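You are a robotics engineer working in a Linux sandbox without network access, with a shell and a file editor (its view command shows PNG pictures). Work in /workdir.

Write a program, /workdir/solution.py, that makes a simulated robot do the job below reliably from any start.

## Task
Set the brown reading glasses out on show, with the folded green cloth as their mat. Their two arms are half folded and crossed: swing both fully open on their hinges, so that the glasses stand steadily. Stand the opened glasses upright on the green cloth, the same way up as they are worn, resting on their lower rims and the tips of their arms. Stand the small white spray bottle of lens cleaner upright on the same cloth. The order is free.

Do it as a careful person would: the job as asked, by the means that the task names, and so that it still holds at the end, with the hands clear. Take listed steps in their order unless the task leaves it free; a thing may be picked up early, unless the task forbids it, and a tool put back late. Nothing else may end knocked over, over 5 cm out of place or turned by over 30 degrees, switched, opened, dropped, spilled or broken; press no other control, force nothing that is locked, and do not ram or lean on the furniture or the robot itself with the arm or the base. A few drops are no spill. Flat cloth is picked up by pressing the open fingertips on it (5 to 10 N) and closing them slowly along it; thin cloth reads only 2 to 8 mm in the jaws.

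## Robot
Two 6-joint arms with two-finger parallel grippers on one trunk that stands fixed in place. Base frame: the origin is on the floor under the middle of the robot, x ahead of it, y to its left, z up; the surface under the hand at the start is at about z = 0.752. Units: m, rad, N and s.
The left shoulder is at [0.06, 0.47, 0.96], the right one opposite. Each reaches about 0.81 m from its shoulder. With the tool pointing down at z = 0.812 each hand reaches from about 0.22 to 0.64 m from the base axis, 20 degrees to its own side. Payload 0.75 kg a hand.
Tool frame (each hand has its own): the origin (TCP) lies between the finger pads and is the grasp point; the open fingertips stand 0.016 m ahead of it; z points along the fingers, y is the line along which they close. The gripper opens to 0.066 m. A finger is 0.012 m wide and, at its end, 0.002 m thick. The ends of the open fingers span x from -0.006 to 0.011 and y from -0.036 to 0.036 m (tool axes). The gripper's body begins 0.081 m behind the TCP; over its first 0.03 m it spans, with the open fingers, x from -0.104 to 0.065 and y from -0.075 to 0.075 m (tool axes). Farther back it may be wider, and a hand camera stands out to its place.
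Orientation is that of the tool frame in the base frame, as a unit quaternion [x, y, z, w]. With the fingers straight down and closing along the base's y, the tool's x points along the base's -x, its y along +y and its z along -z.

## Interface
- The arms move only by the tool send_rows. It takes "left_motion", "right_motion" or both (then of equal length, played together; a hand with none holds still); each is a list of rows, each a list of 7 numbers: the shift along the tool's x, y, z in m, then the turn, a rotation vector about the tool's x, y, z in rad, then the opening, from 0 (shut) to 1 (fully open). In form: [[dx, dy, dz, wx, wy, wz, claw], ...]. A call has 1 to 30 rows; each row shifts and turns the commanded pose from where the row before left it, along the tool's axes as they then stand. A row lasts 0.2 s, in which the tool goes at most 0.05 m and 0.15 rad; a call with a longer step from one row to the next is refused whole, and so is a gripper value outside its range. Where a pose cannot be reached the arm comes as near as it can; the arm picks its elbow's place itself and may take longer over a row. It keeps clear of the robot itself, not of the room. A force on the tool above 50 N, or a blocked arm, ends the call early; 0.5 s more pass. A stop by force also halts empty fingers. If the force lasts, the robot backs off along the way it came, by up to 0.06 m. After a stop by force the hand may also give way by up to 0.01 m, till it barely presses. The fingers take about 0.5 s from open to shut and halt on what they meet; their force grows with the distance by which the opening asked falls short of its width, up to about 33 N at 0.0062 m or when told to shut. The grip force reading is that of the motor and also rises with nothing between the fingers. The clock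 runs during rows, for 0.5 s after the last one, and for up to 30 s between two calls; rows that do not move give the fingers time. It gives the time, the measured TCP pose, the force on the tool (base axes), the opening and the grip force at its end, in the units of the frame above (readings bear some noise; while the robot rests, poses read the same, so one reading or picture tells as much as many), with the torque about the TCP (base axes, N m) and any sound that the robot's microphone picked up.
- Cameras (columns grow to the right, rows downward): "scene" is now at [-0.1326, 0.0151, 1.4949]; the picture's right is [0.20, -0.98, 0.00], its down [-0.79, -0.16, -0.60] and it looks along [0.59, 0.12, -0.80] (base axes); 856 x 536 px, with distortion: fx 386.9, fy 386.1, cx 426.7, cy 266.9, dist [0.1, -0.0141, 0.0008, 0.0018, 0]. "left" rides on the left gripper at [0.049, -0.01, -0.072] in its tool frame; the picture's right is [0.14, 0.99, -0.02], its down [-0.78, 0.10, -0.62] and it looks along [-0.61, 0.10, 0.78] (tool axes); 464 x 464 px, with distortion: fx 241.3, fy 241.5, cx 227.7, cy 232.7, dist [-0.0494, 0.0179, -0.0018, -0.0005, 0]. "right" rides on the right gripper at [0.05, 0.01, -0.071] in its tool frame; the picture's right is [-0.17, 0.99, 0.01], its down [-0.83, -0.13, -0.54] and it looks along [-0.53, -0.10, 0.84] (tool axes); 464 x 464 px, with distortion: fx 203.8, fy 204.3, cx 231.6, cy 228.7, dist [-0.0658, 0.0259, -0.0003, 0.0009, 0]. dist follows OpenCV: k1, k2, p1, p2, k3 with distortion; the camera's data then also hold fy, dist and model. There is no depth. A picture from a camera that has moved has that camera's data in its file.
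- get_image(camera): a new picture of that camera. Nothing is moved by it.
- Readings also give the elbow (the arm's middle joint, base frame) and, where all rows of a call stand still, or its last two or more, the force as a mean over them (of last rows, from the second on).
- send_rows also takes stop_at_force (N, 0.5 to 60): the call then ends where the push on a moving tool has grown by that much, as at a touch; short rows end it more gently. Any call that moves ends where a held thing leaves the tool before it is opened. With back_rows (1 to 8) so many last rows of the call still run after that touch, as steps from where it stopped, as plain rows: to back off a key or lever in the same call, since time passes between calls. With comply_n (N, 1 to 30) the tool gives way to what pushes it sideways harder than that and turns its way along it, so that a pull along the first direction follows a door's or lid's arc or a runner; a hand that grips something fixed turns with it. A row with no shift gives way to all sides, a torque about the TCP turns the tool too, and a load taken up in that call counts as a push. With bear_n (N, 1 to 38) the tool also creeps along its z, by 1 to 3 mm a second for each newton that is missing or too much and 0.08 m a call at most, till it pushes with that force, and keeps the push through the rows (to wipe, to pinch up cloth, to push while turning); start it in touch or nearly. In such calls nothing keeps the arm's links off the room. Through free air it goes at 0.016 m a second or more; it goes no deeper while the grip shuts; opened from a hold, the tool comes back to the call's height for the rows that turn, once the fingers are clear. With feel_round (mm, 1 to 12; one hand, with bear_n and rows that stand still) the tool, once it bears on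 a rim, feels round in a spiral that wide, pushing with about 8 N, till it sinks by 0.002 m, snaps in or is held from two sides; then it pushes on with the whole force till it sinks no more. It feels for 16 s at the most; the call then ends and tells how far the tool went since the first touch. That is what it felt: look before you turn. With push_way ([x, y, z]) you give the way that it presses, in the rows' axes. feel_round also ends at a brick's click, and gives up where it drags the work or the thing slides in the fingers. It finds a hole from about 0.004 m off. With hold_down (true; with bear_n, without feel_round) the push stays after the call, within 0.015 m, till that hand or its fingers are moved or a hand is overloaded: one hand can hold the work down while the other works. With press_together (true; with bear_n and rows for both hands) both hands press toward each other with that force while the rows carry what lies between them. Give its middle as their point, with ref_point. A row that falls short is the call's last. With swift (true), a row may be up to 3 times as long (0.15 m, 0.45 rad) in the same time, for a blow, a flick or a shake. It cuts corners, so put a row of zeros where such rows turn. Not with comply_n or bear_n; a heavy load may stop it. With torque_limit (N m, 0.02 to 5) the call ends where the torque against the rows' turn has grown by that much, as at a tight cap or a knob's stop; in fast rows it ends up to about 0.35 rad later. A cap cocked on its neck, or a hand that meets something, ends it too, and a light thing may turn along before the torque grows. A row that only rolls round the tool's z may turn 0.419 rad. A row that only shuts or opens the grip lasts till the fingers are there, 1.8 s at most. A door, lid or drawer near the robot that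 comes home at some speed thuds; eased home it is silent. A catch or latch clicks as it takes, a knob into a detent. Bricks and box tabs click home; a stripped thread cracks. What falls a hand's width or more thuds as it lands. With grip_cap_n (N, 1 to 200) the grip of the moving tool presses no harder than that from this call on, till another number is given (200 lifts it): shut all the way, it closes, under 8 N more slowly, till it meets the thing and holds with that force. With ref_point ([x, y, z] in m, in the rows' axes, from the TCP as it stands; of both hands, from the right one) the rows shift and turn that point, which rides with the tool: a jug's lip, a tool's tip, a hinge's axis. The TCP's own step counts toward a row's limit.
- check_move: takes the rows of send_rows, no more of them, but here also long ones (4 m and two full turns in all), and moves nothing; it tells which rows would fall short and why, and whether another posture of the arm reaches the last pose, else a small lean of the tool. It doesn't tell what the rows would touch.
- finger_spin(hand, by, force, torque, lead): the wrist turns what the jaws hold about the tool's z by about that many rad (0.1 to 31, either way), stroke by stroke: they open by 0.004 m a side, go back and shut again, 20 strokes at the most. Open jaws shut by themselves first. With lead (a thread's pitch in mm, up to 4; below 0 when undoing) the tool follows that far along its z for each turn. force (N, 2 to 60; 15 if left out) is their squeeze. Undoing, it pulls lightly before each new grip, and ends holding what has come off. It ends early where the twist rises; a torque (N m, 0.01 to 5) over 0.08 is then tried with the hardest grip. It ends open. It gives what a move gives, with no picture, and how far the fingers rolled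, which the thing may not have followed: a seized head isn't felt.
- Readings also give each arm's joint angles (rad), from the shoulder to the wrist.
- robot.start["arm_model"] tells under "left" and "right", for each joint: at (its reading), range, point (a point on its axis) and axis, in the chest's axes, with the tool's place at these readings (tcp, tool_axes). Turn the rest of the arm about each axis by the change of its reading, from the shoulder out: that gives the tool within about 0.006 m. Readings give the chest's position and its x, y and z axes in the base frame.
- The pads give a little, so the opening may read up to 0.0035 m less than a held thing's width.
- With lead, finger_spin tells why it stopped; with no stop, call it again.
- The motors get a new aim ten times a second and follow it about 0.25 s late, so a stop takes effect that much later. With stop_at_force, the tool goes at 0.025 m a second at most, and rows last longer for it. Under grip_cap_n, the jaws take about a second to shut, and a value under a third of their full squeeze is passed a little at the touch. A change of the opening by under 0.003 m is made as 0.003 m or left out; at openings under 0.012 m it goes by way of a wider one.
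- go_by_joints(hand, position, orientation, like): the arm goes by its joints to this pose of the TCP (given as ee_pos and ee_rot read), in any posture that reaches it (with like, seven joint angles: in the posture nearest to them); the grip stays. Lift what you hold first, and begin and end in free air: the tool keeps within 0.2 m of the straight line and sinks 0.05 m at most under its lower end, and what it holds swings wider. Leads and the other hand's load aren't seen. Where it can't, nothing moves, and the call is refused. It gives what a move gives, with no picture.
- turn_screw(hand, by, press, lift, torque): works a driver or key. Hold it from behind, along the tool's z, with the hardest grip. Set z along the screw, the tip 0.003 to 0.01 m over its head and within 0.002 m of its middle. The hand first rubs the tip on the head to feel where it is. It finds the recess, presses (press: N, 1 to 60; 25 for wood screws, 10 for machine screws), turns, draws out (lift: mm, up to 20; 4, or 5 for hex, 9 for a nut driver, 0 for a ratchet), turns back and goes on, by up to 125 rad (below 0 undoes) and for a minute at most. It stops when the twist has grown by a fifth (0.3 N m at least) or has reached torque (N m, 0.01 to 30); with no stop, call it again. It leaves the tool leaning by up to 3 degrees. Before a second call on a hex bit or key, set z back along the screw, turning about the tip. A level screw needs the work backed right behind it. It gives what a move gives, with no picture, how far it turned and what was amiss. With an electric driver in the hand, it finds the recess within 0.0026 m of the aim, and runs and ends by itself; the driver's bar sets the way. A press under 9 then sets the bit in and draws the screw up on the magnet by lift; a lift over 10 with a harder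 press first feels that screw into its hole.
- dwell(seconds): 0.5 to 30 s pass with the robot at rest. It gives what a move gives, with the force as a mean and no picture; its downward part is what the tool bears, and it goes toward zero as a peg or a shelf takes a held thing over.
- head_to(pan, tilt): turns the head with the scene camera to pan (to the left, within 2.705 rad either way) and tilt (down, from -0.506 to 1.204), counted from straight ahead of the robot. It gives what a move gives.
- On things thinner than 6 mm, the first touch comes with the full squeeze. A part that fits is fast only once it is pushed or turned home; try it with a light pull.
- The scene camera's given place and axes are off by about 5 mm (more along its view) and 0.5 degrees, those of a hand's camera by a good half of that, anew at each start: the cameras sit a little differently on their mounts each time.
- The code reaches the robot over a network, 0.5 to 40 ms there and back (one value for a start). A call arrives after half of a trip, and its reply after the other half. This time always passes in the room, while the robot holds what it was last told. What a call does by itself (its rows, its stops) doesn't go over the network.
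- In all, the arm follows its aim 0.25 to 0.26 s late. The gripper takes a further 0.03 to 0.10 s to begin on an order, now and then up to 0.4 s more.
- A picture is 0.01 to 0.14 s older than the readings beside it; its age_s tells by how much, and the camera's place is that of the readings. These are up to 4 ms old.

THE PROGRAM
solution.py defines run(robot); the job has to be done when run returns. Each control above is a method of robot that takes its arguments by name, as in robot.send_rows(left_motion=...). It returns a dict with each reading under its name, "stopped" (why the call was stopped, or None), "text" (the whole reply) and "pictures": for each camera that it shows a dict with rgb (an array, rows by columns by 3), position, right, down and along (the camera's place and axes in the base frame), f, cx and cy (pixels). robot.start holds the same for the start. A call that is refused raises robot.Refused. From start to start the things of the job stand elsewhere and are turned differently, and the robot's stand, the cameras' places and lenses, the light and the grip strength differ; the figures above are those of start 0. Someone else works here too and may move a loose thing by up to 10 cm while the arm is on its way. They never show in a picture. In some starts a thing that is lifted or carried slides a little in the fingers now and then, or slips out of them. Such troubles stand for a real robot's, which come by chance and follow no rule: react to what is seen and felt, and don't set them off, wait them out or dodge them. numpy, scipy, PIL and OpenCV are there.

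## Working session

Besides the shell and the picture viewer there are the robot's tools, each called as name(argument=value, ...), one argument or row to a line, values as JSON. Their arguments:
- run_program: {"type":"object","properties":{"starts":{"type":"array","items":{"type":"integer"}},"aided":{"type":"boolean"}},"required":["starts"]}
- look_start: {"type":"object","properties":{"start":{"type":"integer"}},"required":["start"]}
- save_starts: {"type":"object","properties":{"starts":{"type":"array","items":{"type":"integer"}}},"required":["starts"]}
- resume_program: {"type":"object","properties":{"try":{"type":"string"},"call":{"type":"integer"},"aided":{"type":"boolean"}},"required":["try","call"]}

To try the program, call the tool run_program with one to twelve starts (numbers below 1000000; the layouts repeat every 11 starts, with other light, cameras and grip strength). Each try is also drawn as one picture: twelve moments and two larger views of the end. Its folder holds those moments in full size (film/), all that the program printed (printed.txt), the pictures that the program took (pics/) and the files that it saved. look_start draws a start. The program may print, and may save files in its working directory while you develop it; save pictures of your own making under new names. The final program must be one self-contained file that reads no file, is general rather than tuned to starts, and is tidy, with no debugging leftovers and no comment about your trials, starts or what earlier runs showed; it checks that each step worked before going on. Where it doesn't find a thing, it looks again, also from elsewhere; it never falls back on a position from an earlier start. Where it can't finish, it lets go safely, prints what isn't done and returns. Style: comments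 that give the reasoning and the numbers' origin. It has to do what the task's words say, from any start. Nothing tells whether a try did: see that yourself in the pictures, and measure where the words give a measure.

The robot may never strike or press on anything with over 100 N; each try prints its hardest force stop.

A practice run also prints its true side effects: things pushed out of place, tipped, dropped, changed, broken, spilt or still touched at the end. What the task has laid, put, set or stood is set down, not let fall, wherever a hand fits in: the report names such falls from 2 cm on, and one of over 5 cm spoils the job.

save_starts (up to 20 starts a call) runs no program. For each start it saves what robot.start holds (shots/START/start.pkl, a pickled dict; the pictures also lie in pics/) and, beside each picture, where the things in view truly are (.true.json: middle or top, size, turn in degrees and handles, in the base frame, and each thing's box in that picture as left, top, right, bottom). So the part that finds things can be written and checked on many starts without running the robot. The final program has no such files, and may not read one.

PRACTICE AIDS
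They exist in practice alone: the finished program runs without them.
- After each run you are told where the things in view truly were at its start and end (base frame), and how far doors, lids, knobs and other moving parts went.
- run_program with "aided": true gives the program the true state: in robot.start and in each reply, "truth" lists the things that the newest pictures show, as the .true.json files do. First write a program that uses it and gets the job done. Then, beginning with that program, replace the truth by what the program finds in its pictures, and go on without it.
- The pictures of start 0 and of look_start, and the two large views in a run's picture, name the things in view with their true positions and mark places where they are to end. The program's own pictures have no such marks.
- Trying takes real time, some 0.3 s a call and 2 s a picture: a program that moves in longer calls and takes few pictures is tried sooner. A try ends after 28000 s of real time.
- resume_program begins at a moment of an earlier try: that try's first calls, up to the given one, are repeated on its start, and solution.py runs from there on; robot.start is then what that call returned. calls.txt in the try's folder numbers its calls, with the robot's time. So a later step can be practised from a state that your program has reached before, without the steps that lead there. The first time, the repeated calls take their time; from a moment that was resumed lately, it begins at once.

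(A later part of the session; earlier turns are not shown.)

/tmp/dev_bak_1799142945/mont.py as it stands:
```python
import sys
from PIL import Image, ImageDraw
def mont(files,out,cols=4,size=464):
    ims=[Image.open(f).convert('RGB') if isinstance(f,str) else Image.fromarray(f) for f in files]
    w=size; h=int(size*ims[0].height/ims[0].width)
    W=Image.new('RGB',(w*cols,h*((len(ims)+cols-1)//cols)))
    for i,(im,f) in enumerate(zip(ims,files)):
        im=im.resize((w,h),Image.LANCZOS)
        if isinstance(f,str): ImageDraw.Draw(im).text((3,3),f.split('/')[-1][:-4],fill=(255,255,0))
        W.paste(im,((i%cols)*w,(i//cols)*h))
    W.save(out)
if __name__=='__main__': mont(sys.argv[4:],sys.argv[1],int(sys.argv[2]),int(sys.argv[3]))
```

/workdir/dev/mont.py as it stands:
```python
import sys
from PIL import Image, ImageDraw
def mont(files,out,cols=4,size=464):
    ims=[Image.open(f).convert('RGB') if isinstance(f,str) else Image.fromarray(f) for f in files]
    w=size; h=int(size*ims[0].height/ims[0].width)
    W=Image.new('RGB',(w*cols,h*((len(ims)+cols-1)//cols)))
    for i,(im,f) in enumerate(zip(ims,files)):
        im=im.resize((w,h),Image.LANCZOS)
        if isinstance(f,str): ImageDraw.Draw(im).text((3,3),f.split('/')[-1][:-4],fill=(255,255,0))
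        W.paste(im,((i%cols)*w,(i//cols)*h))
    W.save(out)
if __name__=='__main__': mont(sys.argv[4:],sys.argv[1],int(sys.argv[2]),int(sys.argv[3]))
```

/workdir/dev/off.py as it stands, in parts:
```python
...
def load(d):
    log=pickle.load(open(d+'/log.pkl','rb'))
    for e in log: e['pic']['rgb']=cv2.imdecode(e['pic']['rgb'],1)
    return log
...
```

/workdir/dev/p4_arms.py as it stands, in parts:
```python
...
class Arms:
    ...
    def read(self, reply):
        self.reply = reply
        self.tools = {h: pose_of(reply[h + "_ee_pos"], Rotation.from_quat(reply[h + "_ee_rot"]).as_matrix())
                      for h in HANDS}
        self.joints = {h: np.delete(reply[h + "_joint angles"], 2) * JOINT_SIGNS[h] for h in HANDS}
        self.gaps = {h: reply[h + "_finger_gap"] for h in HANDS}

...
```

run_program(
  starts=[400,401,402,403,404,405,406,407,408,409,410],
)

```text
start 400: the program ran to its end; ended at 228 s after 117 calls; force stops 0; side effects: none; picture: runs/040_start400/film.png
truly, at the start (base frame, m): reading glasses left temple middle [0.576, -0.082, 0.811], turned to 34.4 degrees (shut 84.0, open 0.0); reading glasses right temple middle [0.603, -0.07, 0.811], turned to 40.3 degrees (shut 88.0, open 0.0); reading glasses middle [0.577, -0.008, 0.812], turned -166.0 degrees; folded cleaning cloth middle [0.348, 0.046, 0.798]; spray bottle middle [0.627, 0.13, 0.834], turned -114.0 degrees; spray cap middle [0.627, 0.13, 0.894], turned -114.0 degrees; spray pump middle [0.627, 0.13, 0.842], turned -114.0 degrees
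truly, at the end (base frame, m): reading glasses left temple middle [0.322, -0.008, 0.827], turned to -0.0 degrees (shut 84.0, open 0.0); reading glasses right temple middle [0.41, 0.083, 0.826], turned to 0.4 degrees (shut 88.0, open 0.0); reading glasses middle [0.305, 0.097, 0.824], turned -134.0 degrees; folded cleaning cloth middle [0.348, 0.045, 0.798]; spray bottle middle [0.346, 0.046, 0.845], turned -86.0 degrees; cleaner start button middle [0.559, -0.503, 0.878], slid to -0.0 (shut 0.0, open 0.002); cleaner lid middle [0.626, -0.441, 0.887], turned to -0.0 degrees (shut 0.0, open 98.0); ultrasonic cleaner middle [0.614, -0.44, 0.834], turned -91.0 degrees; refill cap middle [0.54, -0.719, 0.895], turned -80.0 degrees
truly, parts that move: reading glasses left temple turns from 84 (shut) to 0 (open) degrees: 34.4 at the start, -0 to 34.4 on the way, -0 at the end; reading glasses right temple turns from 88 (shut) to 0 (open) degrees: 40.3 at the start, -0 to 40.6 on the way, 0.4 at the end; cleaner start button slides from 0 (shut) to 2 (open) mm: -0 at the start, -0 to -0 on the way, -0 at the end; cleaner lid turns from 0 (shut) to 98 (open) degrees: -0 at the start, -0 to -0 on the way, -0 at the end; grey sunglasses right temple turns from 88 (shut) to 0 (open) degrees: 88.4 at the start, 88.4 to 88.4 on the way, 88.4 at the end; grey sunglasses left temple turns from 84 (shut) to 0 (open) degrees: 83.5 at the start, 83.5 to 83.5 on the way, 83.5 at the end; thumb stick turns from 0 (shut) to 20 (open) degrees: 0 at the start, 0 to 0 on the way, 0 at the end; blue glasses case lid turns from 0 (shut) to 100 (open) degrees: 100 at the start, 100 to 100 on the way, 100 at the end
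Done.
cpu 29 desk 0.7898 [2.7 -0.3 0.0 -6.9 1.6 -1.0] [0.8 -0.0 -0.4 -4.0 0.7 -0.9]

start 401: the program ran to its end; ended at 314 s after 160 calls; force stops 0; side effects: none; picture: runs/040_start401/film.png
truly, at the start (base frame, m): reading glasses left temple middle [0.501, 0.02, 0.777], turned to 35.9 degrees (shut 84.0, open 0.0); reading glasses right temple middle [0.507, -0.006, 0.777], turned to 41.9 degrees (shut 88.0, open 0.0); reading glasses middle [0.572, 0.007, 0.778], turned 93.0 degrees; folded cleaning cloth middle [0.348, 0.244, 0.764]; spray bottle middle [0.594, 0.134, 0.797], turned -110.0 degrees; spray cap middle [0.594, 0.134, 0.854], turned -110.0 degrees; spray pump middle [0.594, 0.134, 0.805], turned -110.0 degrees; lens brush middle [0.604, -0.222, 0.762], turned -12.0 degrees; cleaner lid middle [0.555, -0.38, 0.847], turned to -0.0 degrees (shut 0.0, open 98.0); cleaner start button middle [0.489, -0.435, 0.838], slid to -0.0 (shut 0.0, open 0.002); ultrasonic cleaner middle [0.544, -0.379, 0.797], turned -94.0 degrees
truly, at the end (base frame, m): reading glasses left temple middle [0.422, 0.247, 0.791], turned to 2.1 degrees (shut 84.0, open 0.0); reading glasses right temple middle [0.3, 0.277, 0.792], turned to 0.2 degrees (shut 88.0, open 0.0); reading glasses middle [0.342, 0.177, 0.79], turned -13.0 degrees; folded cleaning cloth middle [0.348, 0.244, 0.763]; spray bottle middle [0.345, 0.243, 0.808], turned -115.0 degrees; cleaner start button middle [0.489, -0.435, 0.838], slid to -0.0 (shut 0.0, open 0.002); cleaner lid middle [0.555, -0.38, 0.847], turned to -0.0 degrees (shut 0.0, open 98.0); spray cap middle [0.345, 0.244, 0.864], turned -115.0 degrees; refill cap middle [0.507, -0.589, 0.85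], turned -58.0 degrees; spray pump middle [0.345, 0.243, 0.816], turned -115.0 degrees; ultrasonic cleaner middle [0.544, -0.379, 0.797], turned -94.0 degrees; keyboard middle [0.728, -0.462, 1.044], turned -92.0 degrees; refill bottle middle [0.507, -0.589, 0.805], turned -58.0 degrees
truly, parts that move: reading glasses left temple turns from 84 (shut) to 0 (open) degrees: 35.9 at the start, -0 to 36 on the way, 2.1 at the end; reading glasses right temple turns from 88 (shut) to 0 (open) degrees: 41.9 at the start, -0 to 43.9 on the way, 0.2 at the end; cleaner lid turns from 0 (shut) to 98 (open) degrees: -0 at the start, -0 to -0 on the way, -0 at the end; cleaner start button slides from 0 (shut) to 2 (open) mm: -0 at the start, -0 to -0 on the way, -0 at the end; thumb stick turns from 0 (shut) to 20 (open) degrees: 0 at the start, 0 to 0 on the way, 0 at the end; blue glasses case lid turns from 0 (shut) to 100 (open) degrees: 100 at the start, 100 to 100 on the way, 100 at the end; spray button slides from 0 (shut) to 4 (open) mm: -0 at the start, -0 to -0 on the way, -0 at the end; grey sunglasses right temple turns from 88 (shut) to 0 (open) degrees: 88.5 at the start, 88.5 to 88.5 on the way, 88.5 at the end
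#107 !! ['left hand out of reach, approached as far as the arm can: row 6 (row 6: joint 5 at its end (1 is at the shoulder); short by 0.004 m and 0.0 rad)']
Done.
cpu 42 desk 0.7531 [0.6 0.3 -0.2 0.5 1.2 -2.8] [-1.1 -0.4 0.9 3.7 -1.6 3.4]

start 402: the program ran to its end; ended at 236 s after 120 calls; force stops 0; side effects: none; picture: runs/040_start402/film.png
truly, at the start (base frame, m): reading glasses left temple middle [0.592, 0.39, 0.82], turned to 35.8 degrees (shut 84.0, open 0.0); reading glasses right temple middle [0.62, 0.384, 0.82], turned to 41.4 degrees (shut 88.0, open 0.0); reading glasses middle [0.636, 0.452, 0.821], turned 158.0 degrees; folded cleaning cloth middle [0.394, 0.513, 0.807]; spray bottle middle [0.634, 0.621, 0.842], turned -101.0 degrees; cleaner start button middle [0.569, -0.021, 0.886], slid to -0.0 (shut 0.0, open 0.002); spray cap middle [0.634, 0.621, 0.903], turned -101.0 degrees; spray pump middle [0.634, 0.621, 0.851], turned -101.0 degrees; cleaner lid middle [0.633, 0.046, 0.896], turned to -0.0 degrees (shut 0.0, open 98.0); ultrasonic cleaner middle [0.621, 0.045, 0.842], turned -88.0 degrees; refill cap middle [0.573, -0.198, 0.904], turned -104.0 degrees; lens brush middle [0.655, 0.324, 0.805], turned -44.0 degrees; refill bottle middle [0.573, -0.198, 0.854], turned -104.0 degrees
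truly, at the end (base frame, m): reading glasses left temple middle [0.341, 0.568, 0.835], turned to -0.0 degrees (shut 84.0, open 0.0); reading glasses right temple middle [0.402, 0.446, 0.836], turned to 0.0 degrees (shut 88.0, open 0.0); reading glasses middle [0.454, 0.548, 0.837], turned 116.0 degrees; folded cleaning cloth middle [0.394, 0.513, 0.806]; spray bottle middle [0.394, 0.51, 0.853], turned -63.0 degrees; spray button middle [0.392, 0.509, 0.917], slid to -0.0 (shut 0.0, open 0.004); spray cap middle [0.392, 0.509, 0.914], turned -63.0 degrees; spray pump middle [0.394, 0.51, 0.862], turned -63.0 degrees; refill cap middle [0.573, -0.198, 0.904], turned -104.0 degrees; funnel middle [0.587, -0.385, 0.825], turned -88.0 degrees; measuring jug middle [0.625, -0.566, 0.874], turned -88.0 degrees; refill bottle middle [0.573, -0.198, 0.854], turned -104.0 degrees; refill cap middle [0.688, -0.371, 0.903], turned -78.0 degrees; empty refill bottle middle [0.688, -0.371, 0.852], turned -78.0 degrees
truly, parts that move: reading glasses left temple turns from 84 (shut) to 0 (open) degrees: 35.8 at the start, -0 to 35.8 on the way, -0 at the end; reading glasses right temple turns from 88 (shut) to 0 (open) degrees: 41.4 at the start, -0 to 41.7 on the way, 0 at the end; cleaner start button slides from 0 (shut) to 2 (open) mm: -0 at the start, -0 to -0 on the way, -0 at the end; cleaner lid turns from 0 (shut) to 98 (open) degrees: -0 at the start, -0 to -0 on the way, -0 at the end; thumb stick turns from 0 (shut) to 20 (open) degrees: 0 at the start, 0 to 0 on the way, 0 at the end; lower controller button slides from 0 (shut) to 2 (open) mm: -0 at the start, -0 to -0 on the way, -0 at the end; upper controller button slides from 0 (shut) to 2 (open) mm: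 -0 at the start, -0 to -0 on the way, -0 at the end; blue glasses case lid turns from 0 (shut) to 100 (open) degrees: 100 at the start, 100 to 100 on the way, 100 at the end
Done.
cpu 29 desk 0.7984 [-1.2 -0.2 -0.2 4.3 -0.5 -2.0] [-0.2 0.3 -0.8 1.9 -1.7 -0.6]

start 403: the simulator could not run this start; take another

start 404: the program ran to its end; ended at 186 s after 73 calls; force stops 0; side effects: none; picture: runs/040_start404/film.png
truly, at the start (base frame, m): reading glasses left temple middle [0.066, -1.015, 0.779], turned to 33.5 degrees (shut 84.0, open 0.0); reading glasses right temple middle [0.083, -1.039, 0.78], turned to 40.0 degrees (shut 88.0, open 0.0); reading glasses middle [0.134, -1.002, 0.78], turned 116.0 degrees; folded cleaning cloth middle [0.26, -0.753, 0.768]; spray bottle middle [0.239, -0.975, 0.801], turned 148.0 degrees
truly, at the end (base frame, m): folded cleaning cloth middle [0.26, -0.753, 0.768]
truly, parts that move: reading glasses left temple turns from 84 (shut) to 0 (open) degrees: 33.5 at the start, 33.5 to 33.5 on the way, 33.5 at the end; reading glasses right temple turns from 88 (shut) to 0 (open) degrees: 40 at the start, 40 to 40 on the way, 40 at the end
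Not done: the glasses could not be found; the bottle could not be found
cpu 30 desk 0.757 [0.0 0.0 0.0 0.0 0.0 0.0] [-1.1 1.0 -1.3 2.4 2.3 4.6]

start 405: the program ran to its end; ended at 231 s after 109 calls; force stops 0; side effects: none; picture: runs/040_start405/film.png
truly, at the start (base frame, m): reading glasses left temple middle [0.473, -0.065, 0.762], turned to 35.1 degrees (shut 84.0, open 0.0); reading glasses right temple middle [0.5, -0.054, 0.762], turned to 40.6 degrees (shut 88.0, open 0.0); reading glasses middle [0.475, 0.009, 0.762], turned -168.0 degrees; folded cleaning cloth middle [0.285, 0.186, 0.748]; spray bottle middle [0.487, 0.153, 0.782], turned -88.0 degrees; spray cap middle [0.487, 0.153, 0.838], turned -88.0 degrees; spray pump middle [0.487, 0.153, 0.79], turned -88.0 degrees; grey sunglasses middle [0.617, 0.253, 0.757], turned -95.0 degrees; blue glasses case middle [0.61, 0.254, 0.75], turned -94.0 degrees; blue glasses case lid middle [0.663, 0.251, 0.788], turned to 100.0 degrees (shut 0.0, open 100.0); cleaner lid middle [0.543, -0.379, 0.832], turned to -0.0 degrees (shut 0.0, open 98.0); lens brush middle [0.593, -0.203, 0.747], turned -72.0 degrees; cleaner start button middle [0.486, -0.444, 0.823], slid to -0.0 (shut 0.0, open 0.002); ultrasonic cleaner middle [0.532, -0.38, 0.781], turned -86.0 degrees
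truly, at the end (base frame, m): reading glasses left temple middle [0.34, 0.134, 0.775], turned to -0.0 degrees (shut 84.0, open 0.0); reading glasses right temple middle [0.275, 0.245, 0.777], turned to 0.0 degrees (shut 88.0, open 0.0); reading glasses middle [0.232, 0.145, 0.775], turned -60.0 degrees; folded cleaning cloth middle [0.285, 0.186, 0.748]; spray bottle middle [0.286, 0.187, 0.792], turned -68.0 degrees; cleaner start button middle [0.486, -0.444, 0.823], slid to -0.0 (shut 0.0, open 0.002); cleaner lid middle [0.543, -0.379, 0.832], turned to -0.0 degrees (shut 0.0, open 98.0); refill cap middle [0.481, -0.63, 0.837], turned -74.0 degrees; ultrasonic cleaner middle [0.532, -0.38, 0.781], turned -86.0 degrees; keyboard middle [0.727, -0.435, 1.027], turned -84.0 degrees; spray button middle [0.286, 0.187, 0.852], slid to -0.0 (shut 0.0, open 0.004); spray cap middle [0.286, 0.187, 0.849], turned -68.0 degrees; silver sunglasses middle [0.557, 0.597, 0.757], turned -72.0 degrees; brown glasses case lid middle [0.596, 0.608, 0.79], turned to 94.0 degrees (shut 0.0, open 94.0); brown glasses case middle [0.55, 0.594, 0.75], turned -73.0 degrees; spray pump middle [0.286, 0.187, 0.8], turned -68.0 degrees
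truly, parts that move: reading glasses left temple turns from 84 (shut) to 0 (open) degrees: 35.1 at the start, -0 to 35.1 on the way, -0 at the end; reading glasses right temple turns from 88 (shut) to 0 (open) degrees: 40.6 at the start, -0 to 40.9 on the way, 0 at the end; blue glasses case lid turns from 0 (shut) to 100 (open) degrees: 100 at the start, 100 to 100 on the way, 100 at the end; cleaner lid turns from 0 (shut) to 98 (open) degrees: -0 at the start, -0 to -0 on the way, -0 at the end; cleaner start button slides from 0 (shut) to 2 (open) mm: -0 at the start, -0 to -0 on the way, -0 at the end; brown glasses case lid turns from 0 (shut) to 94 (open) degrees: 94 at the start, 94 to 94 on the way, 94 at the end; thumb stick turns from 0 (shut) to 20 (open) degrees: 0 at the start, 0 to 0 on the way, 0 at the end; spray button slides from 0 (shut) to 4 (open) mm: -0 at the start, -0 to -0 on the way, -0 at the end
Done.
cpu 29 desk 0.7445 [0.2 -0.4 0.0 -1.0 -0.2 0.2] [0.7 -0.1 -0.2 -1.2 -0.4 -2.2]

start 406: the program ran to its end; ended at 222 s after 113 calls; force stops 0; side effects: none; picture: runs/040_start406/film.png
truly, at the start (base frame, m): reading glasses left temple middle [0.536, 0.04, 0.715], turned to 35.4 degrees (shut 84.0, open 0.0); reading glasses right temple middle [0.525, 0.065, 0.715], turned to 41.4 degrees (shut 88.0, open 0.0); reading glasses middle [0.465, 0.04, 0.716], turned -76.0 degrees; folded cleaning cloth middle [0.261, 0.277, 0.702]; spray bottle middle [0.501, 0.155, 0.733], turned -91.0 degrees; spray cap middle [0.501, 0.155, 0.786], turned -91.0 degrees; spray pump middle [0.501, 0.155, 0.74], turned -91.0 degrees; grey sunglasses middle [0.603, 0.269, 0.71], turned -94.0 degrees; blue glasses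 case lid middle [0.645, 0.268, 0.739], turned to 100.0 degrees (shut 0.0, open 100.0); blue glasses case middle [0.597, 0.27, 0.704], turned -93.0 degrees; black sunglasses middle [0.674, 0.44, 0.714], turned -85.0 degrees; black glasses case lid middle [0.721, 0.449, 0.757], turned to 90.0 degrees (shut 0.0, open 90.0); black glasses case middle [0.666, 0.442, 0.709], turned -83.0 degrees; brown glasses case lid middle [0.582, 0.594, 0.741], turned to 94.0 degrees (shut 0.0, open 94.0); silver sunglasses middle [0.546, 0.583, 0.71], turned -71.0 degrees; brown glasses case middle [0.54, 0.58, 0.704], turned -72.0 degrees
truly, at the end (base frame, m): reading glasses left temple middle [0.223, 0.328, 0.728], turned to 0.0 degrees (shut 84.0, open 0.0); reading glasses right temple middle [0.262, 0.21, 0.728], turned to -0.0 degrees (shut 88.0, open 0.0); reading glasses middle [0.323, 0.296, 0.728], turned 109.0 degrees; folded cleaning cloth middle [0.261, 0.277, 0.701]; spray bottle middle [0.261, 0.276, 0.743], turned 160.0 degrees; cleaner start button middle [0.483, -0.378, 0.771], slid to -0.0 (shut 0.0, open 0.001); refill cap middle [0.5, -0.527, 0.784], turned -112.0 degrees; spray cap middle [0.263, 0.276, 0.796], turned 160.0 degrees; cleaner lid middle [0.536, -0.318, 0.78], turned to -0.0 degrees (shut 0.0, open 98.0); spray pump middle [0.262, 0.276, 0.75], turned 160.0 degrees; refill bottle middle [0.5, -0.527, 0.741], turned -112.0 degrees; keyboard middle [0.736, -0.386, 0.961], turned -92.0 degrees; ultrasonic cleaner middle [0.526, -0.319, 0.733], turned -85.0 degrees
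truly, parts that move: reading glasses left temple turns from 84 (shut) to 0 (open) degrees: 35.4 at the start, -0 to 35.4 on the way, 0 at the end; reading glasses right temple turns from 88 (shut) to 0 (open) degrees: 41.4 at the start, -0 to 42.8 on the way, -0 at the end; blue glasses case lid turns from 0 (shut) to 100 (open) degrees: 100 at the start, 100 to 100 on the way, 100 at the end; black glasses case lid turns from 0 (shut) to 90 (open) degrees: 90 at the start, 90 to 90 on the way, 90 at the end; brown glasses case lid turns from 0 (shut) to 94 (open) degrees: 94 at the start, 94 to 94 on the way, 94 at the end; cleaner lid turns from 0 (shut) to 98 (open) degrees: -0 at the start, -0 to -0 on the way, -0 at the end; cleaner start button slides from 0 (shut) to 1 (open) mm: -0 at the start, -0 to -0 on the way, -0 at the end; spray button slides from 0 (shut) to 4 (open) mm: -0 at the start, -0 to -0 on the way, -0 at the end
Done.
cpu 26 desk 0.6941 [0.4 -0.4 0.4 -0.8 -1.2 4.1] [0.3 -0.0 -0.8 -0.5 -0.2 2.1]

start 407: the program ran to its end; ended at 240 s after 117 calls; force stops 0; side effects: none; picture: runs/040_start407/film.png
truly, at the start (base frame, m): reading glasses left temple middle [0.437, -0.093, 0.729], turned to 41.9 degrees (shut 84.0, open 0.0); reading glasses right temple middle [0.445, -0.114, 0.729], turned to 36.3 degrees (shut 88.0, open 0.0); reading glasses middle [0.488, -0.069, 0.73], turned 123.0 degrees; folded cleaning cloth middle [0.279, 0.145, 0.718]; spray bottle middle [0.494, 0.08, 0.75], turned -115.0 degrees; spray cap middle [0.494, 0.08, 0.803], turned -115.0 degrees; spray pump middle [0.494, 0.08, 0.757], turned -115.0 degrees; lens brush middle [0.505, -0.302, 0.717], turned -38.0 degrees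; cleaner lid middle [0.44, -0.427, 0.797], turned to -0.0 degrees (shut 0.0, open 98.0); thumb stick middle [0.609, -0.178, 0.76], turned to 0.0 degrees (shut 0.0, open 20.0); ultrasonic cleaner middle [0.43, -0.427, 0.75], turned -95.0 degrees; lower controller button middle [0.622, -0.195, 0.755], slid to -0.0 (shut 0.0, open 0.001); game controller middle [0.604, -0.22, 0.733], turned -29.0 degrees; cleaner start button middle [0.377, -0.479, 0.789], slid to -0.0 (shut 0.0, open 0.001); keyboard middle [0.612, -0.464, 0.982], turned -99.0 degrees; grey sunglasses middle [0.608, 0.149, 0.726], turned -104.0 degrees
truly, at the end (base frame, m): reading glasses left temple middle [0.32, 0.197, 0.741], turned to -0.0 degrees (shut 84.0, open 0.0); reading glasses right temple middle [0.229, 0.133, 0.742], turned to 0.0 degrees (shut 88.0, open 0.0); reading glasses middle [0.318, 0.104, 0.742], turned 35.0 degrees; folded cleaning cloth middle [0.279, 0.145, 0.718]; spray bottle middle [0.277, 0.153, 0.76], turned -173.0 degrees; keyboard middle [0.612, -0.464, 0.982], turned -99.0 degrees; cleaner lid middle [0.44, -0.427, 0.797], turned to -0.0 degrees (shut 0.0, open 98.0); cleaner start button middle [0.377, -0.479, 0.789], slid to -0.0 (shut 0.0, open 0.001); ultrasonic cleaner middle [0.43, -0.427, 0.75], turned -95.0 degrees; refill cap middle [0.361, -0.625, 0.805], turned -105.0 degrees; monitor power button middle [0.712, -0.352, 1.063], slid to -0.0 (shut 0.0, open 0.001); refill bottle middle [0.361, -0.625, 0.76], turned -105.0 degrees; lens brush middle [0.505, -0.302, 0.717], turned -38.0 degrees
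truly, parts that move: reading glasses left temple turns from 84 (shut) to 0 (open) degrees: 41.9 at the start, -0 to 42.2 on the way, -0 at the end; reading glasses right temple turns from 88 (shut) to 0 (open) degrees: 36.3 at the start, -0 to 36.3 on the way, 0 at the end; cleaner lid turns from 0 (shut) to 98 (open) degrees: -0 at the start, -0 to -0 on the way, -0 at the end; thumb stick turns from 0 (shut) to 20 (open) degrees: 0 at the start, 0 to 0 on the way, 0 at the end; lower controller button slides from 0 (shut) to 1 (open) mm: -0 at the start, -0 to -0 on the way, -0 at the end; cleaner start button slides from 0 (shut) to 1 (open) mm: -0 at the start, -0 to -0 on the way, -0 at the end; monitor power button slides from 0 (shut) to 1 (open) mm: -0 at the start, -0 to -0 on the way, -0 at the end; blue glasses case lid turns from 0 (shut) to 100 (open) degrees: 100 at the start, 100 to 100 on the way, 100 at the end
Done.
cpu 29 desk 0.7107 [-0.1 -0.6 1.1 -0.1 -1.8 0.9] [0.2 0.5 -0.4 -1.8 0.7 -1.2]

start 408: the program ran to its end; ended at 293 s after 145 calls; force stops 0; side effects: none; picture: runs/040_start408/film.png
truly, at the start (base frame, m): reading glasses left temple middle [0.435, -0.123, 0.731], turned to 42.0 degrees (shut 84.0, open 0.0); reading glasses right temple middle [0.426, -0.148, 0.731], turned to 36.1 degrees (shut 88.0, open 0.0); reading glasses middle [0.496, -0.141, 0.733], turned 83.0 degrees; folded cleaning cloth middle [0.364, 0.158, 0.719]; spray bottle middle [0.544, 0.096, 0.751], turned -115.0 degrees; spray cap middle [0.544, 0.096, 0.804], turned -115.0 degrees; spray pump middle [0.544, 0.096, 0.758], turned -115.0 degrees; grey sunglasses middle [0.663, 0.189, 0.727], turned -98.0 degrees;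 blue glasses case middle [0.657, 0.191, 0.721], turned -97.0 degrees; cleaner lid middle [0.56, -0.404, 0.798], turned to -0.0 degrees (shut 0.0, open 98.0); blue glasses case lid middle [0.706, 0.185, 0.756], turned to 100.0 degrees (shut 0.0, open 100.0); cleaner start button middle [0.503, -0.463, 0.789], slid to -0.0 (shut 0.0, open 0.001); ultrasonic cleaner middle [0.549, -0.405, 0.75], turned -89.0 degrees; lens brush middle [0.604, -0.192, 0.717], turned -18.0 degrees; keyboard middle [0.742, -0.448, 0.984], turned -89.0 degrees
truly, at the end (base frame, m): reading glasses left temple middle [0.392, 0.092, 0.747], turned to -0.0 degrees (shut 84.0, open 0.0); reading glasses right temple middle [0.378, 0.216, 0.747], turned to 0.8 degrees (shut 88.0, open 0.0); reading glasses middle [0.301, 0.145, 0.746], turned -83.0 degrees; folded cleaning cloth middle [0.364, 0.158, 0.719]; spray bottle middle [0.361, 0.157, 0.761], turned -114.0 degrees; cleaner start button middle [0.503, -0.463, 0.789], slid to -0.0 (shut 0.0, open 0.001); cleaner lid middle [0.56, -0.404, 0.798], turned to -0.0 degrees (shut 0.0, open 98.0); ultrasonic cleaner middle [0.549, -0.405, 0.75], turned -89.0 degrees; keyboard middle [0.742, -0.448, 0.984], turned -89.0 degrees
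truly, parts that move: reading glasses left temple turns from 84 (shut) to 0 (open) degrees: 42 at the start, -0 to 49.5 on the way, -0 at the end; reading glasses right temple turns from 88 (shut) to 0 (open) degrees: 36.1 at the start, -0 to 36.1 on the way, 0.8 at the end; cleaner lid turns from 0 (shut) to 98 (open) degrees: -0 at the start, -0 to -0 on the way, -0 at the end; blue glasses case lid turns from 0 (shut) to 100 (open) degrees: 100 at the start, 100 to 100 on the way, 100 at the end; cleaner start button slides from 0 (shut) to 1 (open) mm: -0 at the start, -0 to -0 on the way, -0 at the end; brown glasses case lid turns from 0 (shut) to 94 (open) degrees: 94 at the start, 94 to 94 on the way, 94 at the end; grey sunglasses right temple turns from 88 (shut) to 0 (open) degrees: 88.4 at the start, 88.4 to 88.4 on the way, 88.4 at the end; thumb stick turns from 0 (shut) to 20 (open) degrees: 0.1 at the start, 0.1 to 0.1 on the way, 0.1 at the end
Done.
cpu 38 desk 0.7084 [-0.9 -0.1 0.6 1.5 -0.5 0.4] [1.1 0.4 0.2 -3.7 0.9 2.9]

start 409: the simulator could not run this start; take another

start 410: the program ran to its end; ended at 320 s after 154 calls; force stops 3, the hardest at 50 N; side effects: none; picture: runs/040_start410/film.png
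truly, at the start (base frame, m): reading glasses left temple middle [0.501, -0.179, 0.766], turned to 35.5 degrees (shut 84.0, open 0.0); reading glasses right temple middle [0.502, -0.207, 0.767], turned to 41.5 degrees (shut 88.0, open 0.0); reading glasses middle [0.569, -0.207, 0.767], turned 81.0 degrees; folded cleaning cloth middle [0.296, 0.078, 0.753]; spray bottle middle [0.518, -0.028, 0.786], turned -103.0 degrees; spray cap middle [0.518, -0.028, 0.843], turned -103.0 degrees; spray pump middle [0.518, -0.028, 0.794], turned -103.0 degrees; lens brush middle [0.567, -0.378, 0.752], turned -56.0 degrees; cleaner lid middle [0.557, -0.569, 0.837], turned to -0.0 degrees (shut 0.0, open 98.0); ultrasonic cleaner middle [0.546, -0.569, 0.786], turned -87.0 degrees; cleaner start button middle [0.498, -0.632, 0.827], slid to -0.0 (shut 0.0, open 0.002); lower controller button middle [0.678, -0.316, 0.791], slid to -0.0 (shut 0.0, open 0.002); upper controller button middle [0.685, -0.331, 0.793], slid to -0.0 (shut 0.0, open 0.002); game controller middle [0.653, -0.296, 0.769], turned -122.0 degrees; thumb stick middle [0.697, -0.303, 0.797], turned to 0.0 degrees (shut 0.0, open 20.0); grey sunglasses middle [0.651, 0.061, 0.761], turned -97.0 degrees
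truly, at the end (base frame, m): reading glasses left temple middle [0.354, 0.068, 0.782], turned to 0.1 degrees (shut 84.0, open 0.0); reading glasses right temple middle [0.237, 0.126, 0.78], turned to 0.0 degrees (shut 88.0, open 0.0); reading glasses middle [0.257, 0.018, 0.78], turned -26.0 degrees; folded cleaning cloth middle [0.296, 0.078, 0.752]; spray bottle middle [0.297, 0.078, 0.797], turned 124.0 degrees; cleaner lid middle [0.557, -0.569, 0.837], turned to -0.0 degrees (shut 0.0, open 98.0); cleaner start button middle [0.498, -0.632, 0.827], slid to -0.0 (shut 0.0, open 0.002); ultrasonic cleaner middle [0.546, -0.569, 0.786], turned -87.0 degrees; lens brush middle [0.567, -0.378, 0.752], turned -56.0 degrees
truly, parts that move: reading glasses left temple turns from 84 (shut) to 0 (open) degrees: 35.5 at the start, -0 to 36.1 on the way, 0.1 at the end; reading glasses right temple turns from 88 (shut) to 0 (open) degrees: 41.5 at the start, -0 to 42.1 on the way, 0 at the end; cleaner lid turns from 0 (shut) to 98 (open) degrees: -0 at the start, -0 to -0 on the way, -0 at the end; cleaner start button slides from 0 (shut) to 2 (open) mm: -0 at the start, -0 to -0 on the way, -0 at the end; lower controller button slides from 0 (shut) to 2 (open) mm: -0 at the start, -0 to -0 on the way, -0 at the end; upper controller button slides from 0 (shut) to 2 (open) mm: -0 at the start, -0 to -0 on the way, -0 at the end; thumb stick turns from 0 (shut) to 20 (open) degrees: 0 at the start, 0 to 0 on the way, 0 at the end; brown glasses case lid turns from 0 (shut) to 94 (open) degrees: 94 at the start, 94 to 94 on the way, 94 at the end
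#11 !! ['stopped in row 16 (left hand): the force on the tool passed its limit at 50 N (the readings are from after the stop); the commanded pose is now the measured one']
#12 !! ['stopped in row 12 (left hand): the force on the tool passed its limit at 50 N (the readings are from after the stop); the commanded pose is now the measured one']
#13 !! ['stopped in row 9 (left hand): the force on the tool passed its limit at 50 N (the readings are from after the stop); the commanded pose is now the measured one']
Done.
cpu 38 desk 0.744 [-0.9 0.4 -0.2 4.4 1.8 -0.0] [-0.9 0.0 0.1 4.0 -0.2 0.2]
```

View /workdir/runs/040_start404/film.png

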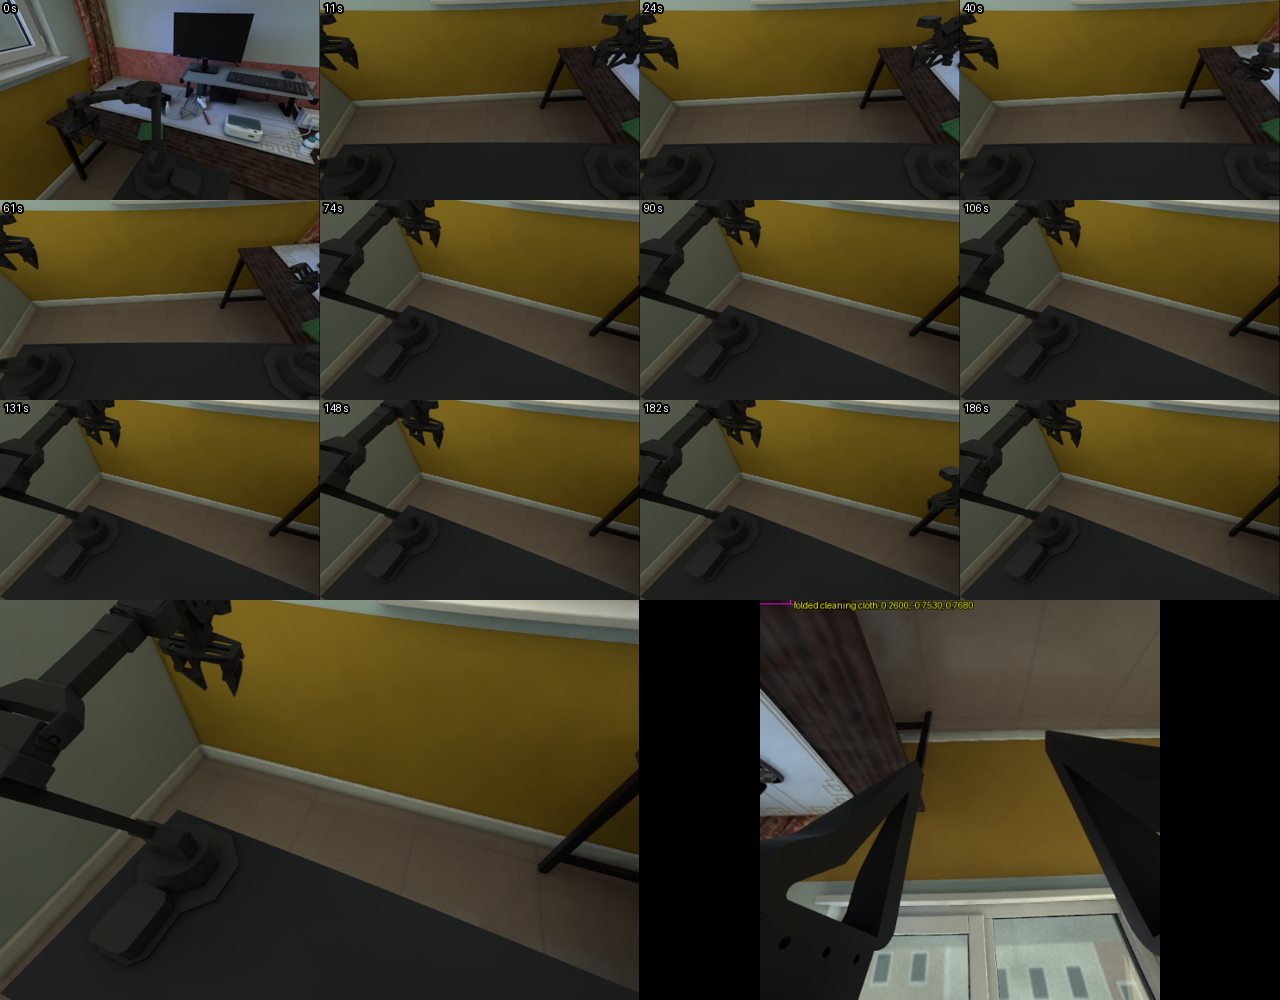

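```bash
cd /workdir && head -30 runs/040_start410/trace.txt | cut -c1-200; head -14 runs/040_start410/moves.txt | cut -c1-220
```

```text
#0 t=0 find cloth
   #4 search cloth scene ['0.86/0.67@[0.29 0.08]', '0.86/0.67@[0.29 0.08]', '0.86/0.67@[0.29 0.08]']
      ok [291 82 751 64 0 -0 100]
   #6 l:cloth sup 0.60 seen 0.95 sur 2.3 L1.00 [0.60] gaps [65.9 65.9]
   #6 l:cloth sup 0.49 seen 0.96 sur 1.9 L1.00 [0.49] gaps [65.9 65.9]
   #6 l:cloth sup 0.45 seen 0.97 sur 2.4 L1.00 [0.45] gaps [65.9 65.9]
   #6 l:cloth sup 0.57 seen 0.96 sur 3.4 L1.00 [0.57] gaps [65.9 65.9]
   #6 l:cloth sup 0.60 seen 0.95 sur 2.3 L1.00 [0.60] gaps [65.9 65.9]
      ok [285 76 748 64 0 -0 100]
#6 t=16 find glasses
   #9 search glasses scene ['0.72/0.50@[0.78 0.71]', '0.72/0.53@[0.73 0.78]', '0.71/0.53@[0.73 0.78]']
      ok [778 707 749 -143 -0 -0 126 58 56]
#11 !! ['stopped in row 16 (left hand): the force on the tool passed its limit at 50 N (the readings are from after the stop); the commanded pose is now the measured one']
      ok [733 786 748 39 0 0 118 41 76]
#12 !! ['stopped in row 12 (left hand): the force on the tool passed its limit at 50 N (the readings are from after the stop); the commanded pose is now the measured one']
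      ok [684 751 749 38 -0 -0 125 74 37]
#13 !! ['stopped in row 9 (left hand): the force on the tool passed its limit at 50 N (the readings are from after the stop); the commanded pose is now the measured one']
   #17 search glasses scene ['0.86/0.51@[0.51 -0.20]', '0.75/0.55@[0.74 0.78]', '0.73/0.54@[0.73 0.78]']
      ok [513 -201 749 81 0 0 130 35 41]
   #19 r:glasses sup 0.71 seen 1.00 sur 2.1 L1.00 [0.74 0.59 0.69] gaps [65.7 65.9]
      ok [521 -202 749 82 0 -0 131 34 42]
#19 t=58 find bottle
   #22 search bottle scene ['0.76/0.60@[0.51 -0.03]', '0.75/0.56@[0.51 -0.03]', '0.36/0.42@[0.44 -0.57]']
      ok [507 -28 749 178 -0 0 100]
   #24 r:bottle sup 0.77 seen 1.00 sur 1.3 L0.71 [0.80 0.74 0.60] gaps [65.7 65.9]
      ok [509 -27 747 -179 0 0 100]
#24 t=69 pick_up glasses 1
   cloth right inf [0.59 -0.11 -0.80] h0.035
   push right 2.56 [0.42 -0.12 0.78] 120 z [-0.61 -0.35 -0.71] x [-0.61 -0.35 0.71] 0.57
   cloth right 3.53 [0.59 -0.17 -0.79] h0.035
1 5.7 left 25 [0.343, 0.5009, 1.1148] [-0.127, -0.356, 0.0, 1.763, 0.028, 1.546, -0.023] F [13.1, 0.1, 9.6] gap 0.0659 0.0 other 0.0659
2 8.0 right 9 [0.3366, -0.3994, 1.1187] [0.248, -0.356, 0.0, 1.751, 0.005, 1.552, -0.005] F [13.4, 4.7, 8.1] gap 0.0659 0.0 other 0.0659
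5 15.8 left 21 [0.2339, 0.15, 0.9464] [1.089, -0.075, 0.0, 2.077, -0.037, 0.864, 0.07] F [1.5, -0.7, 7.4] gap 0.0659 0.2 other 0.0659
7 21.5 left 21 [0.3492, 0.4918, 1.1146] [-0.136, -0.358, 0.0, 1.772, 0.089, 1.513, -0.014] F [1.2, -1.2, -9.0] gap 0.0659 0.1 other 0.0659
10 32.1 left 30 [0.5105, 0.6312, 1.1491] [-0.672, -0.031, 0.0, 1.745, 1.234, 0.958, 1.306] F [-9.3, -6.9, -3.6] gap 0.0659 0.1 other 0.0659
11 35.7 left 18 [0.5196, 0.7756, 1.1234] [-0.843, 0.166, 0.0, 1.703, 1.623, 0.773, 1.71] F [-0.6, -0.7, 1.1] gap 0.0655 0.1 other 0.0659
12 38.8 left 12 [0.5136, 0.8063, 1.1171] [-0.857, 0.202, 0.0, 1.517, 1.119, 0.749, 2.332] F [-3.6, -2.3, 0.2] gap 0.0657 0.1 other 0.0659
13 41.2 left 10 [0.5043, 0.8001, 1.1094] [-0.826, 0.12, 0.0, 1.702, 1.332, 0.555, 1.946] F [0.8, 2.8, 1.8] gap 0.0655 0.1 other 0.0659
14 47.8 left 30 [0.4524, 0.5278, 1.1313] [-0.386, -0.216, 0.0, 1.735, 0.546, 1.138, 0.782] F [13.5, 6.4, 4.4] gap 0.0657 0.0 other 0.0659
15 50.7 left 12 [0.3509, 0.4901, 1.119] [-0.103, -0.353, 0.0, 1.751, 0.049, 1.525, 0.028] F [10.7, 2.3, 2.5] gap 0.0657 0.0 other 0.0659
18 58.5 right 14 [0.4564, -0.2017, 0.9072] [0.606, 0.328, 0.0, 1.674, -0.031, 0.871, 0.07] F [-12.9, -10.0, -0.2] gap 0.0659 0.1 other 0.0657
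20 62.1 right 14 [0.3442, -0.4032, 1.1146] [0.265, -0.326, 0.0, 1.737, -0.049, 1.553, -0.037] F [8.8, 3.5, 2.9] gap 0.0659 0.2 other 0.0657
23 68.8 right 18 [0.4401, -0.0703, 0.9191] [0.829, 0.367, 0.0, 1.707, -0.133, 0.389, 0.576] F [-8.1, -9.8, 3.2] gap 0.0659 0.1 other 0.0657
25 79.4 right 10 [0.4497, -0.188, 0.9101] [0.75, 0.271, 0.0, 1.822, -0.49, 0.677, 1.354] F [13.8, 12.9, -4.8] gap 0.0659 0.2 other 0.0657
```

save_starts(
  starts=[404,410,400,401,402,407,408,411,412,413,414,415,416,417,418,419,420,421,422,423],
)

```text
shots/404: start.pkl, pics/000_scene.true.json, pics/000_right.true.json, pics/000_left.true.json
shots/410: start.pkl, pics/000_scene.true.json, pics/000_right.true.json, pics/000_left.true.json
shots/400: start.pkl, pics/000_scene.true.json, pics/000_right.true.json, pics/000_left.true.json
shots/401: start.pkl, pics/000_scene.true.json, pics/000_right.true.json, pics/000_left.true.json
shots/402: start.pkl, pics/000_scene.true.json, pics/000_right.true.json, pics/000_left.true.json
shots/407: start.pkl, pics/000_scene.true.json, pics/000_right.true.json, pics/000_left.true.json
shots/408: start.pkl, pics/000_scene.true.json, pics/000_right.true.json, pics/000_left.true.json
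start 411: the simulator could not run this start; take another
start 412: the simulator could not run this start; take another
shots/413: start.pkl, pics/000_scene.true.json, pics/000_right.true.json, pics/000_left.true.json
shots/414: start.pkl, pics/000_scene.true.json, pics/000_right.true.json, pics/000_left.true.json
shots/415: start.pkl, pics/000_scene.true.json, pics/000_right.true.json, pics/000_left.true.json
shots/416: start.pkl, pics/000_scene.true.json, pics/000_right.true.json, pics/000_left.true.json
shots/417: start.pkl, pics/000_scene.true.json, pics/000_right.true.json, pics/000_left.true.json
shots/418: start.pkl, pics/000_scene.true.json, pics/000_right.true.json, pics/000_left.true.json
shots/419: start.pkl, pics/000_scene.true.json, pics/000_right.true.json, pics/000_left.true.json
start 420: the simulator could not run this start; take another
shots/421: start.pkl, pics/000_scene.true.json, pics/000_right.true.json, pics/000_left.true.json
shots/422: start.pkl, pics/000_scene.true.json, pics/000_right.true.json, pics/000_left.true.json
start 423: the simulator could not run this start; take another
```

```bash
cd /workdir; cat > /tmp/v.py <<'EOF'
exec(open('dev/off.py').read())
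L=load('runs/040_start410'); ims=[(255*(e['pic']['rgb']/255.)**.7).astype('uint8') for e in L if e['n'] in (9,17)]
cv2.imwrite('v/a.png',np.vstack([i[:420] for i in ims])[...,::-1])
EOF
python /tmp/v.py; df -h /workdir | tail -1
```

```text
/dev/vda        252G  6.5G   75G   8% /
```

View /workdir/v/a.png

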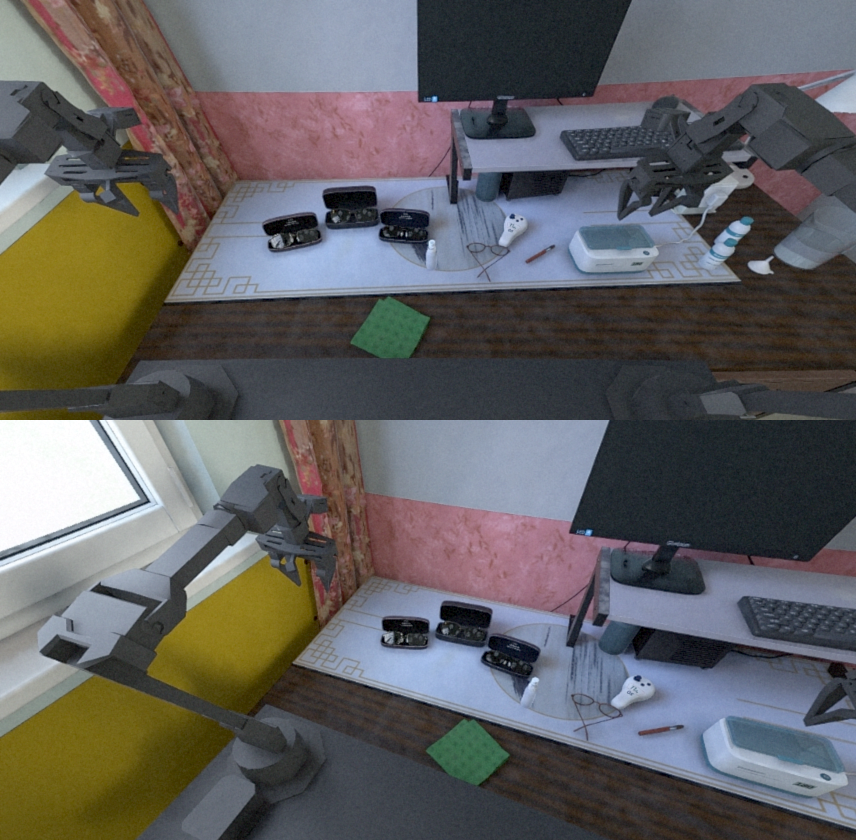

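save_starts(
  starts=[424,425,426,427,428,429,430,431,432,433,434,435,436,437,438,439,440,441,442,443],
)

```text
shots/424: start.pkl, pics/000_scene.true.json, pics/000_right.true.json, pics/000_left.true.json
shots/425: start.pkl, pics/000_scene.true.json, pics/000_right.true.json, pics/000_left.true.json
shots/426: start.pkl, pics/000_scene.true.json, pics/000_right.true.json, pics/000_left.true.json
start 427: the simulator could not run this start; take another
shots/428: start.pkl, pics/000_scene.true.json, pics/000_right.true.json, pics/000_left.true.json
shots/429: start.pkl, pics/000_scene.true.json, pics/000_right.true.json, pics/000_left.true.json
shots/430: start.pkl, pics/000_scene.true.json, pics/000_right.true.json, pics/000_left.true.json
shots/431: start.pkl, pics/000_scene.true.json, pics/000_right.true.json, pics/000_left.true.json
start 432: the simulator could not run this start; take another
shots/433: start.pkl, pics/000_scene.true.json, pics/000_right.true.json, pics/000_left.true.json
shots/434: start.pkl, pics/000_scene.true.json, pics/000_right.true.json, pics/000_left.true.json
shots/435: start.pkl, pics/000_scene.true.json, pics/000_right.true.json, pics/000_left.true.json
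shots/436: start.pkl, pics/000_scene.true.json, pics/000_right.true.json, pics/000_left.true.json
shots/437: start.pkl, pics/000_scene.true.json, pics/000_right.true.json, pics/000_left.true.json
shots/438: start.pkl, pics/000_scene.true.json, pics/000_right.true.json, pics/000_left.true.json
shots/439: start.pkl, pics/000_scene.true.json, pics/000_right.true.json, pics/000_left.true.json
shots/440: start.pkl, pics/000_scene.true.json, pics/000_right.true.json, pics/000_left.true.json
shots/441: start.pkl, pics/000_scene.true.json, pics/000_right.true.json, pics/000_left.true.json
start 442: the simulator could not run this start; take another
shots/443: start.pkl, pics/000_scene.true.json, pics/000_right.true.json, pics/000_left.true.json
```

save_starts(
  starts=[444,445,446,447,448,449,450,451,452,453,454,455,456,457,458,459,460,461,462,463],
)

```text
start 444: the simulator could not run this start; take another
shots/445: start.pkl, pics/000_scene.true.json, pics/000_right.true.json, pics/000_left.true.json
shots/446: start.pkl, pics/000_scene.true.json, pics/000_right.true.json, pics/000_left.true.json
start 447: the simulator could not run this start; take another
start 448: the simulator could not run this start; take another
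shots/449: start.pkl, pics/000_scene.true.json, pics/000_right.true.json, pics/000_left.true.json
shots/450: start.pkl, pics/000_scene.true.json, pics/000_right.true.json, pics/000_left.true.json
shots/451: start.pkl, pics/000_scene.true.json, pics/000_right.true.json, pics/000_left.true.json
shots/452: start.pkl, pics/000_scene.true.json, pics/000_right.true.json, pics/000_left.true.json
start 453: the simulator could not run this start; take another
start 454: the simulator could not run this start; take another
shots/455: start.pkl, pics/000_scene.true.json, pics/000_right.true.json, pics/000_left.true.json
shots/456: start.pkl, pics/000_scene.true.json, pics/000_right.true.json, pics/000_left.true.json
shots/457: start.pkl, pics/000_scene.true.json, pics/000_right.true.json, pics/000_left.true.json
shots/458: start.pkl, pics/000_scene.true.json, pics/000_right.true.json, pics/000_left.true.json
shots/459: start.pkl, pics/000_scene.true.json, pics/000_right.true.json, pics/000_left.true.json
shots/460: start.pkl, pics/000_scene.true.json, pics/000_right.true.json, pics/000_left.true.json
shots/461: start.pkl, pics/000_scene.true.json, pics/000_right.true.json, pics/000_left.true.json
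shots/462: start.pkl, pics/000_scene.true.json, pics/000_right.true.json, pics/000_left.true.json
shots/463: start.pkl, pics/000_scene.true.json, pics/000_right.true.json, pics/000_left.true.json
```

save_starts(
  starts=[464,465,466,467,468,469,470,471,472,473,474,475,476,477,478,479,480,481,482,483],
)

```text
start 464: the simulator could not run this start; take another
start 465: the simulator could not run this start; take another
shots/466: start.pkl, pics/000_scene.true.json, pics/000_right.true.json, pics/000_left.true.json
shots/467: start.pkl, pics/000_scene.true.json, pics/000_right.true.json, pics/000_left.true.json
shots/468: start.pkl, pics/000_scene.true.json, pics/000_right.true.json, pics/000_left.true.json
shots/469: start.pkl, pics/000_scene.true.json, pics/000_right.true.json, pics/000_left.true.json
shots/470: start.pkl, pics/000_scene.true.json, pics/000_right.true.json, pics/000_left.true.json
start 471: the simulator could not run this start; take another
shots/472: start.pkl, pics/000_scene.true.json, pics/000_right.true.json, pics/000_left.true.json
shots/473: start.pkl, pics/000_scene.true.json, pics/000_right.true.json, pics/000_left.true.json
shots/474: start.pkl, pics/000_scene.true.json, pics/000_right.true.json, pics/000_left.true.json
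start 475: the simulator could not run this start; take another
shots/476: start.pkl, pics/000_scene.true.json, pics/000_right.true.json, pics/000_left.true.json
shots/477: start.pkl, pics/000_scene.true.json, pics/000_right.true.json, pics/000_left.true.json
shots/478: start.pkl, pics/000_scene.true.json, pics/000_right.true.json, pics/000_left.true.json
shots/479: start.pkl, pics/000_scene.true.json, pics/000_right.true.json, pics/000_left.true.json
shots/480: start.pkl, pics/000_scene.true.json, pics/000_right.true.json, pics/000_left.true.json
shots/481: start.pkl, pics/000_scene.true.json, pics/000_right.true.json, pics/000_left.true.json
shots/482: start.pkl, pics/000_scene.true.json, pics/000_right.true.json, pics/000_left.true.json
shots/483: start.pkl, pics/000_scene.true.json, pics/000_right.true.json, pics/000_left.true.json
```

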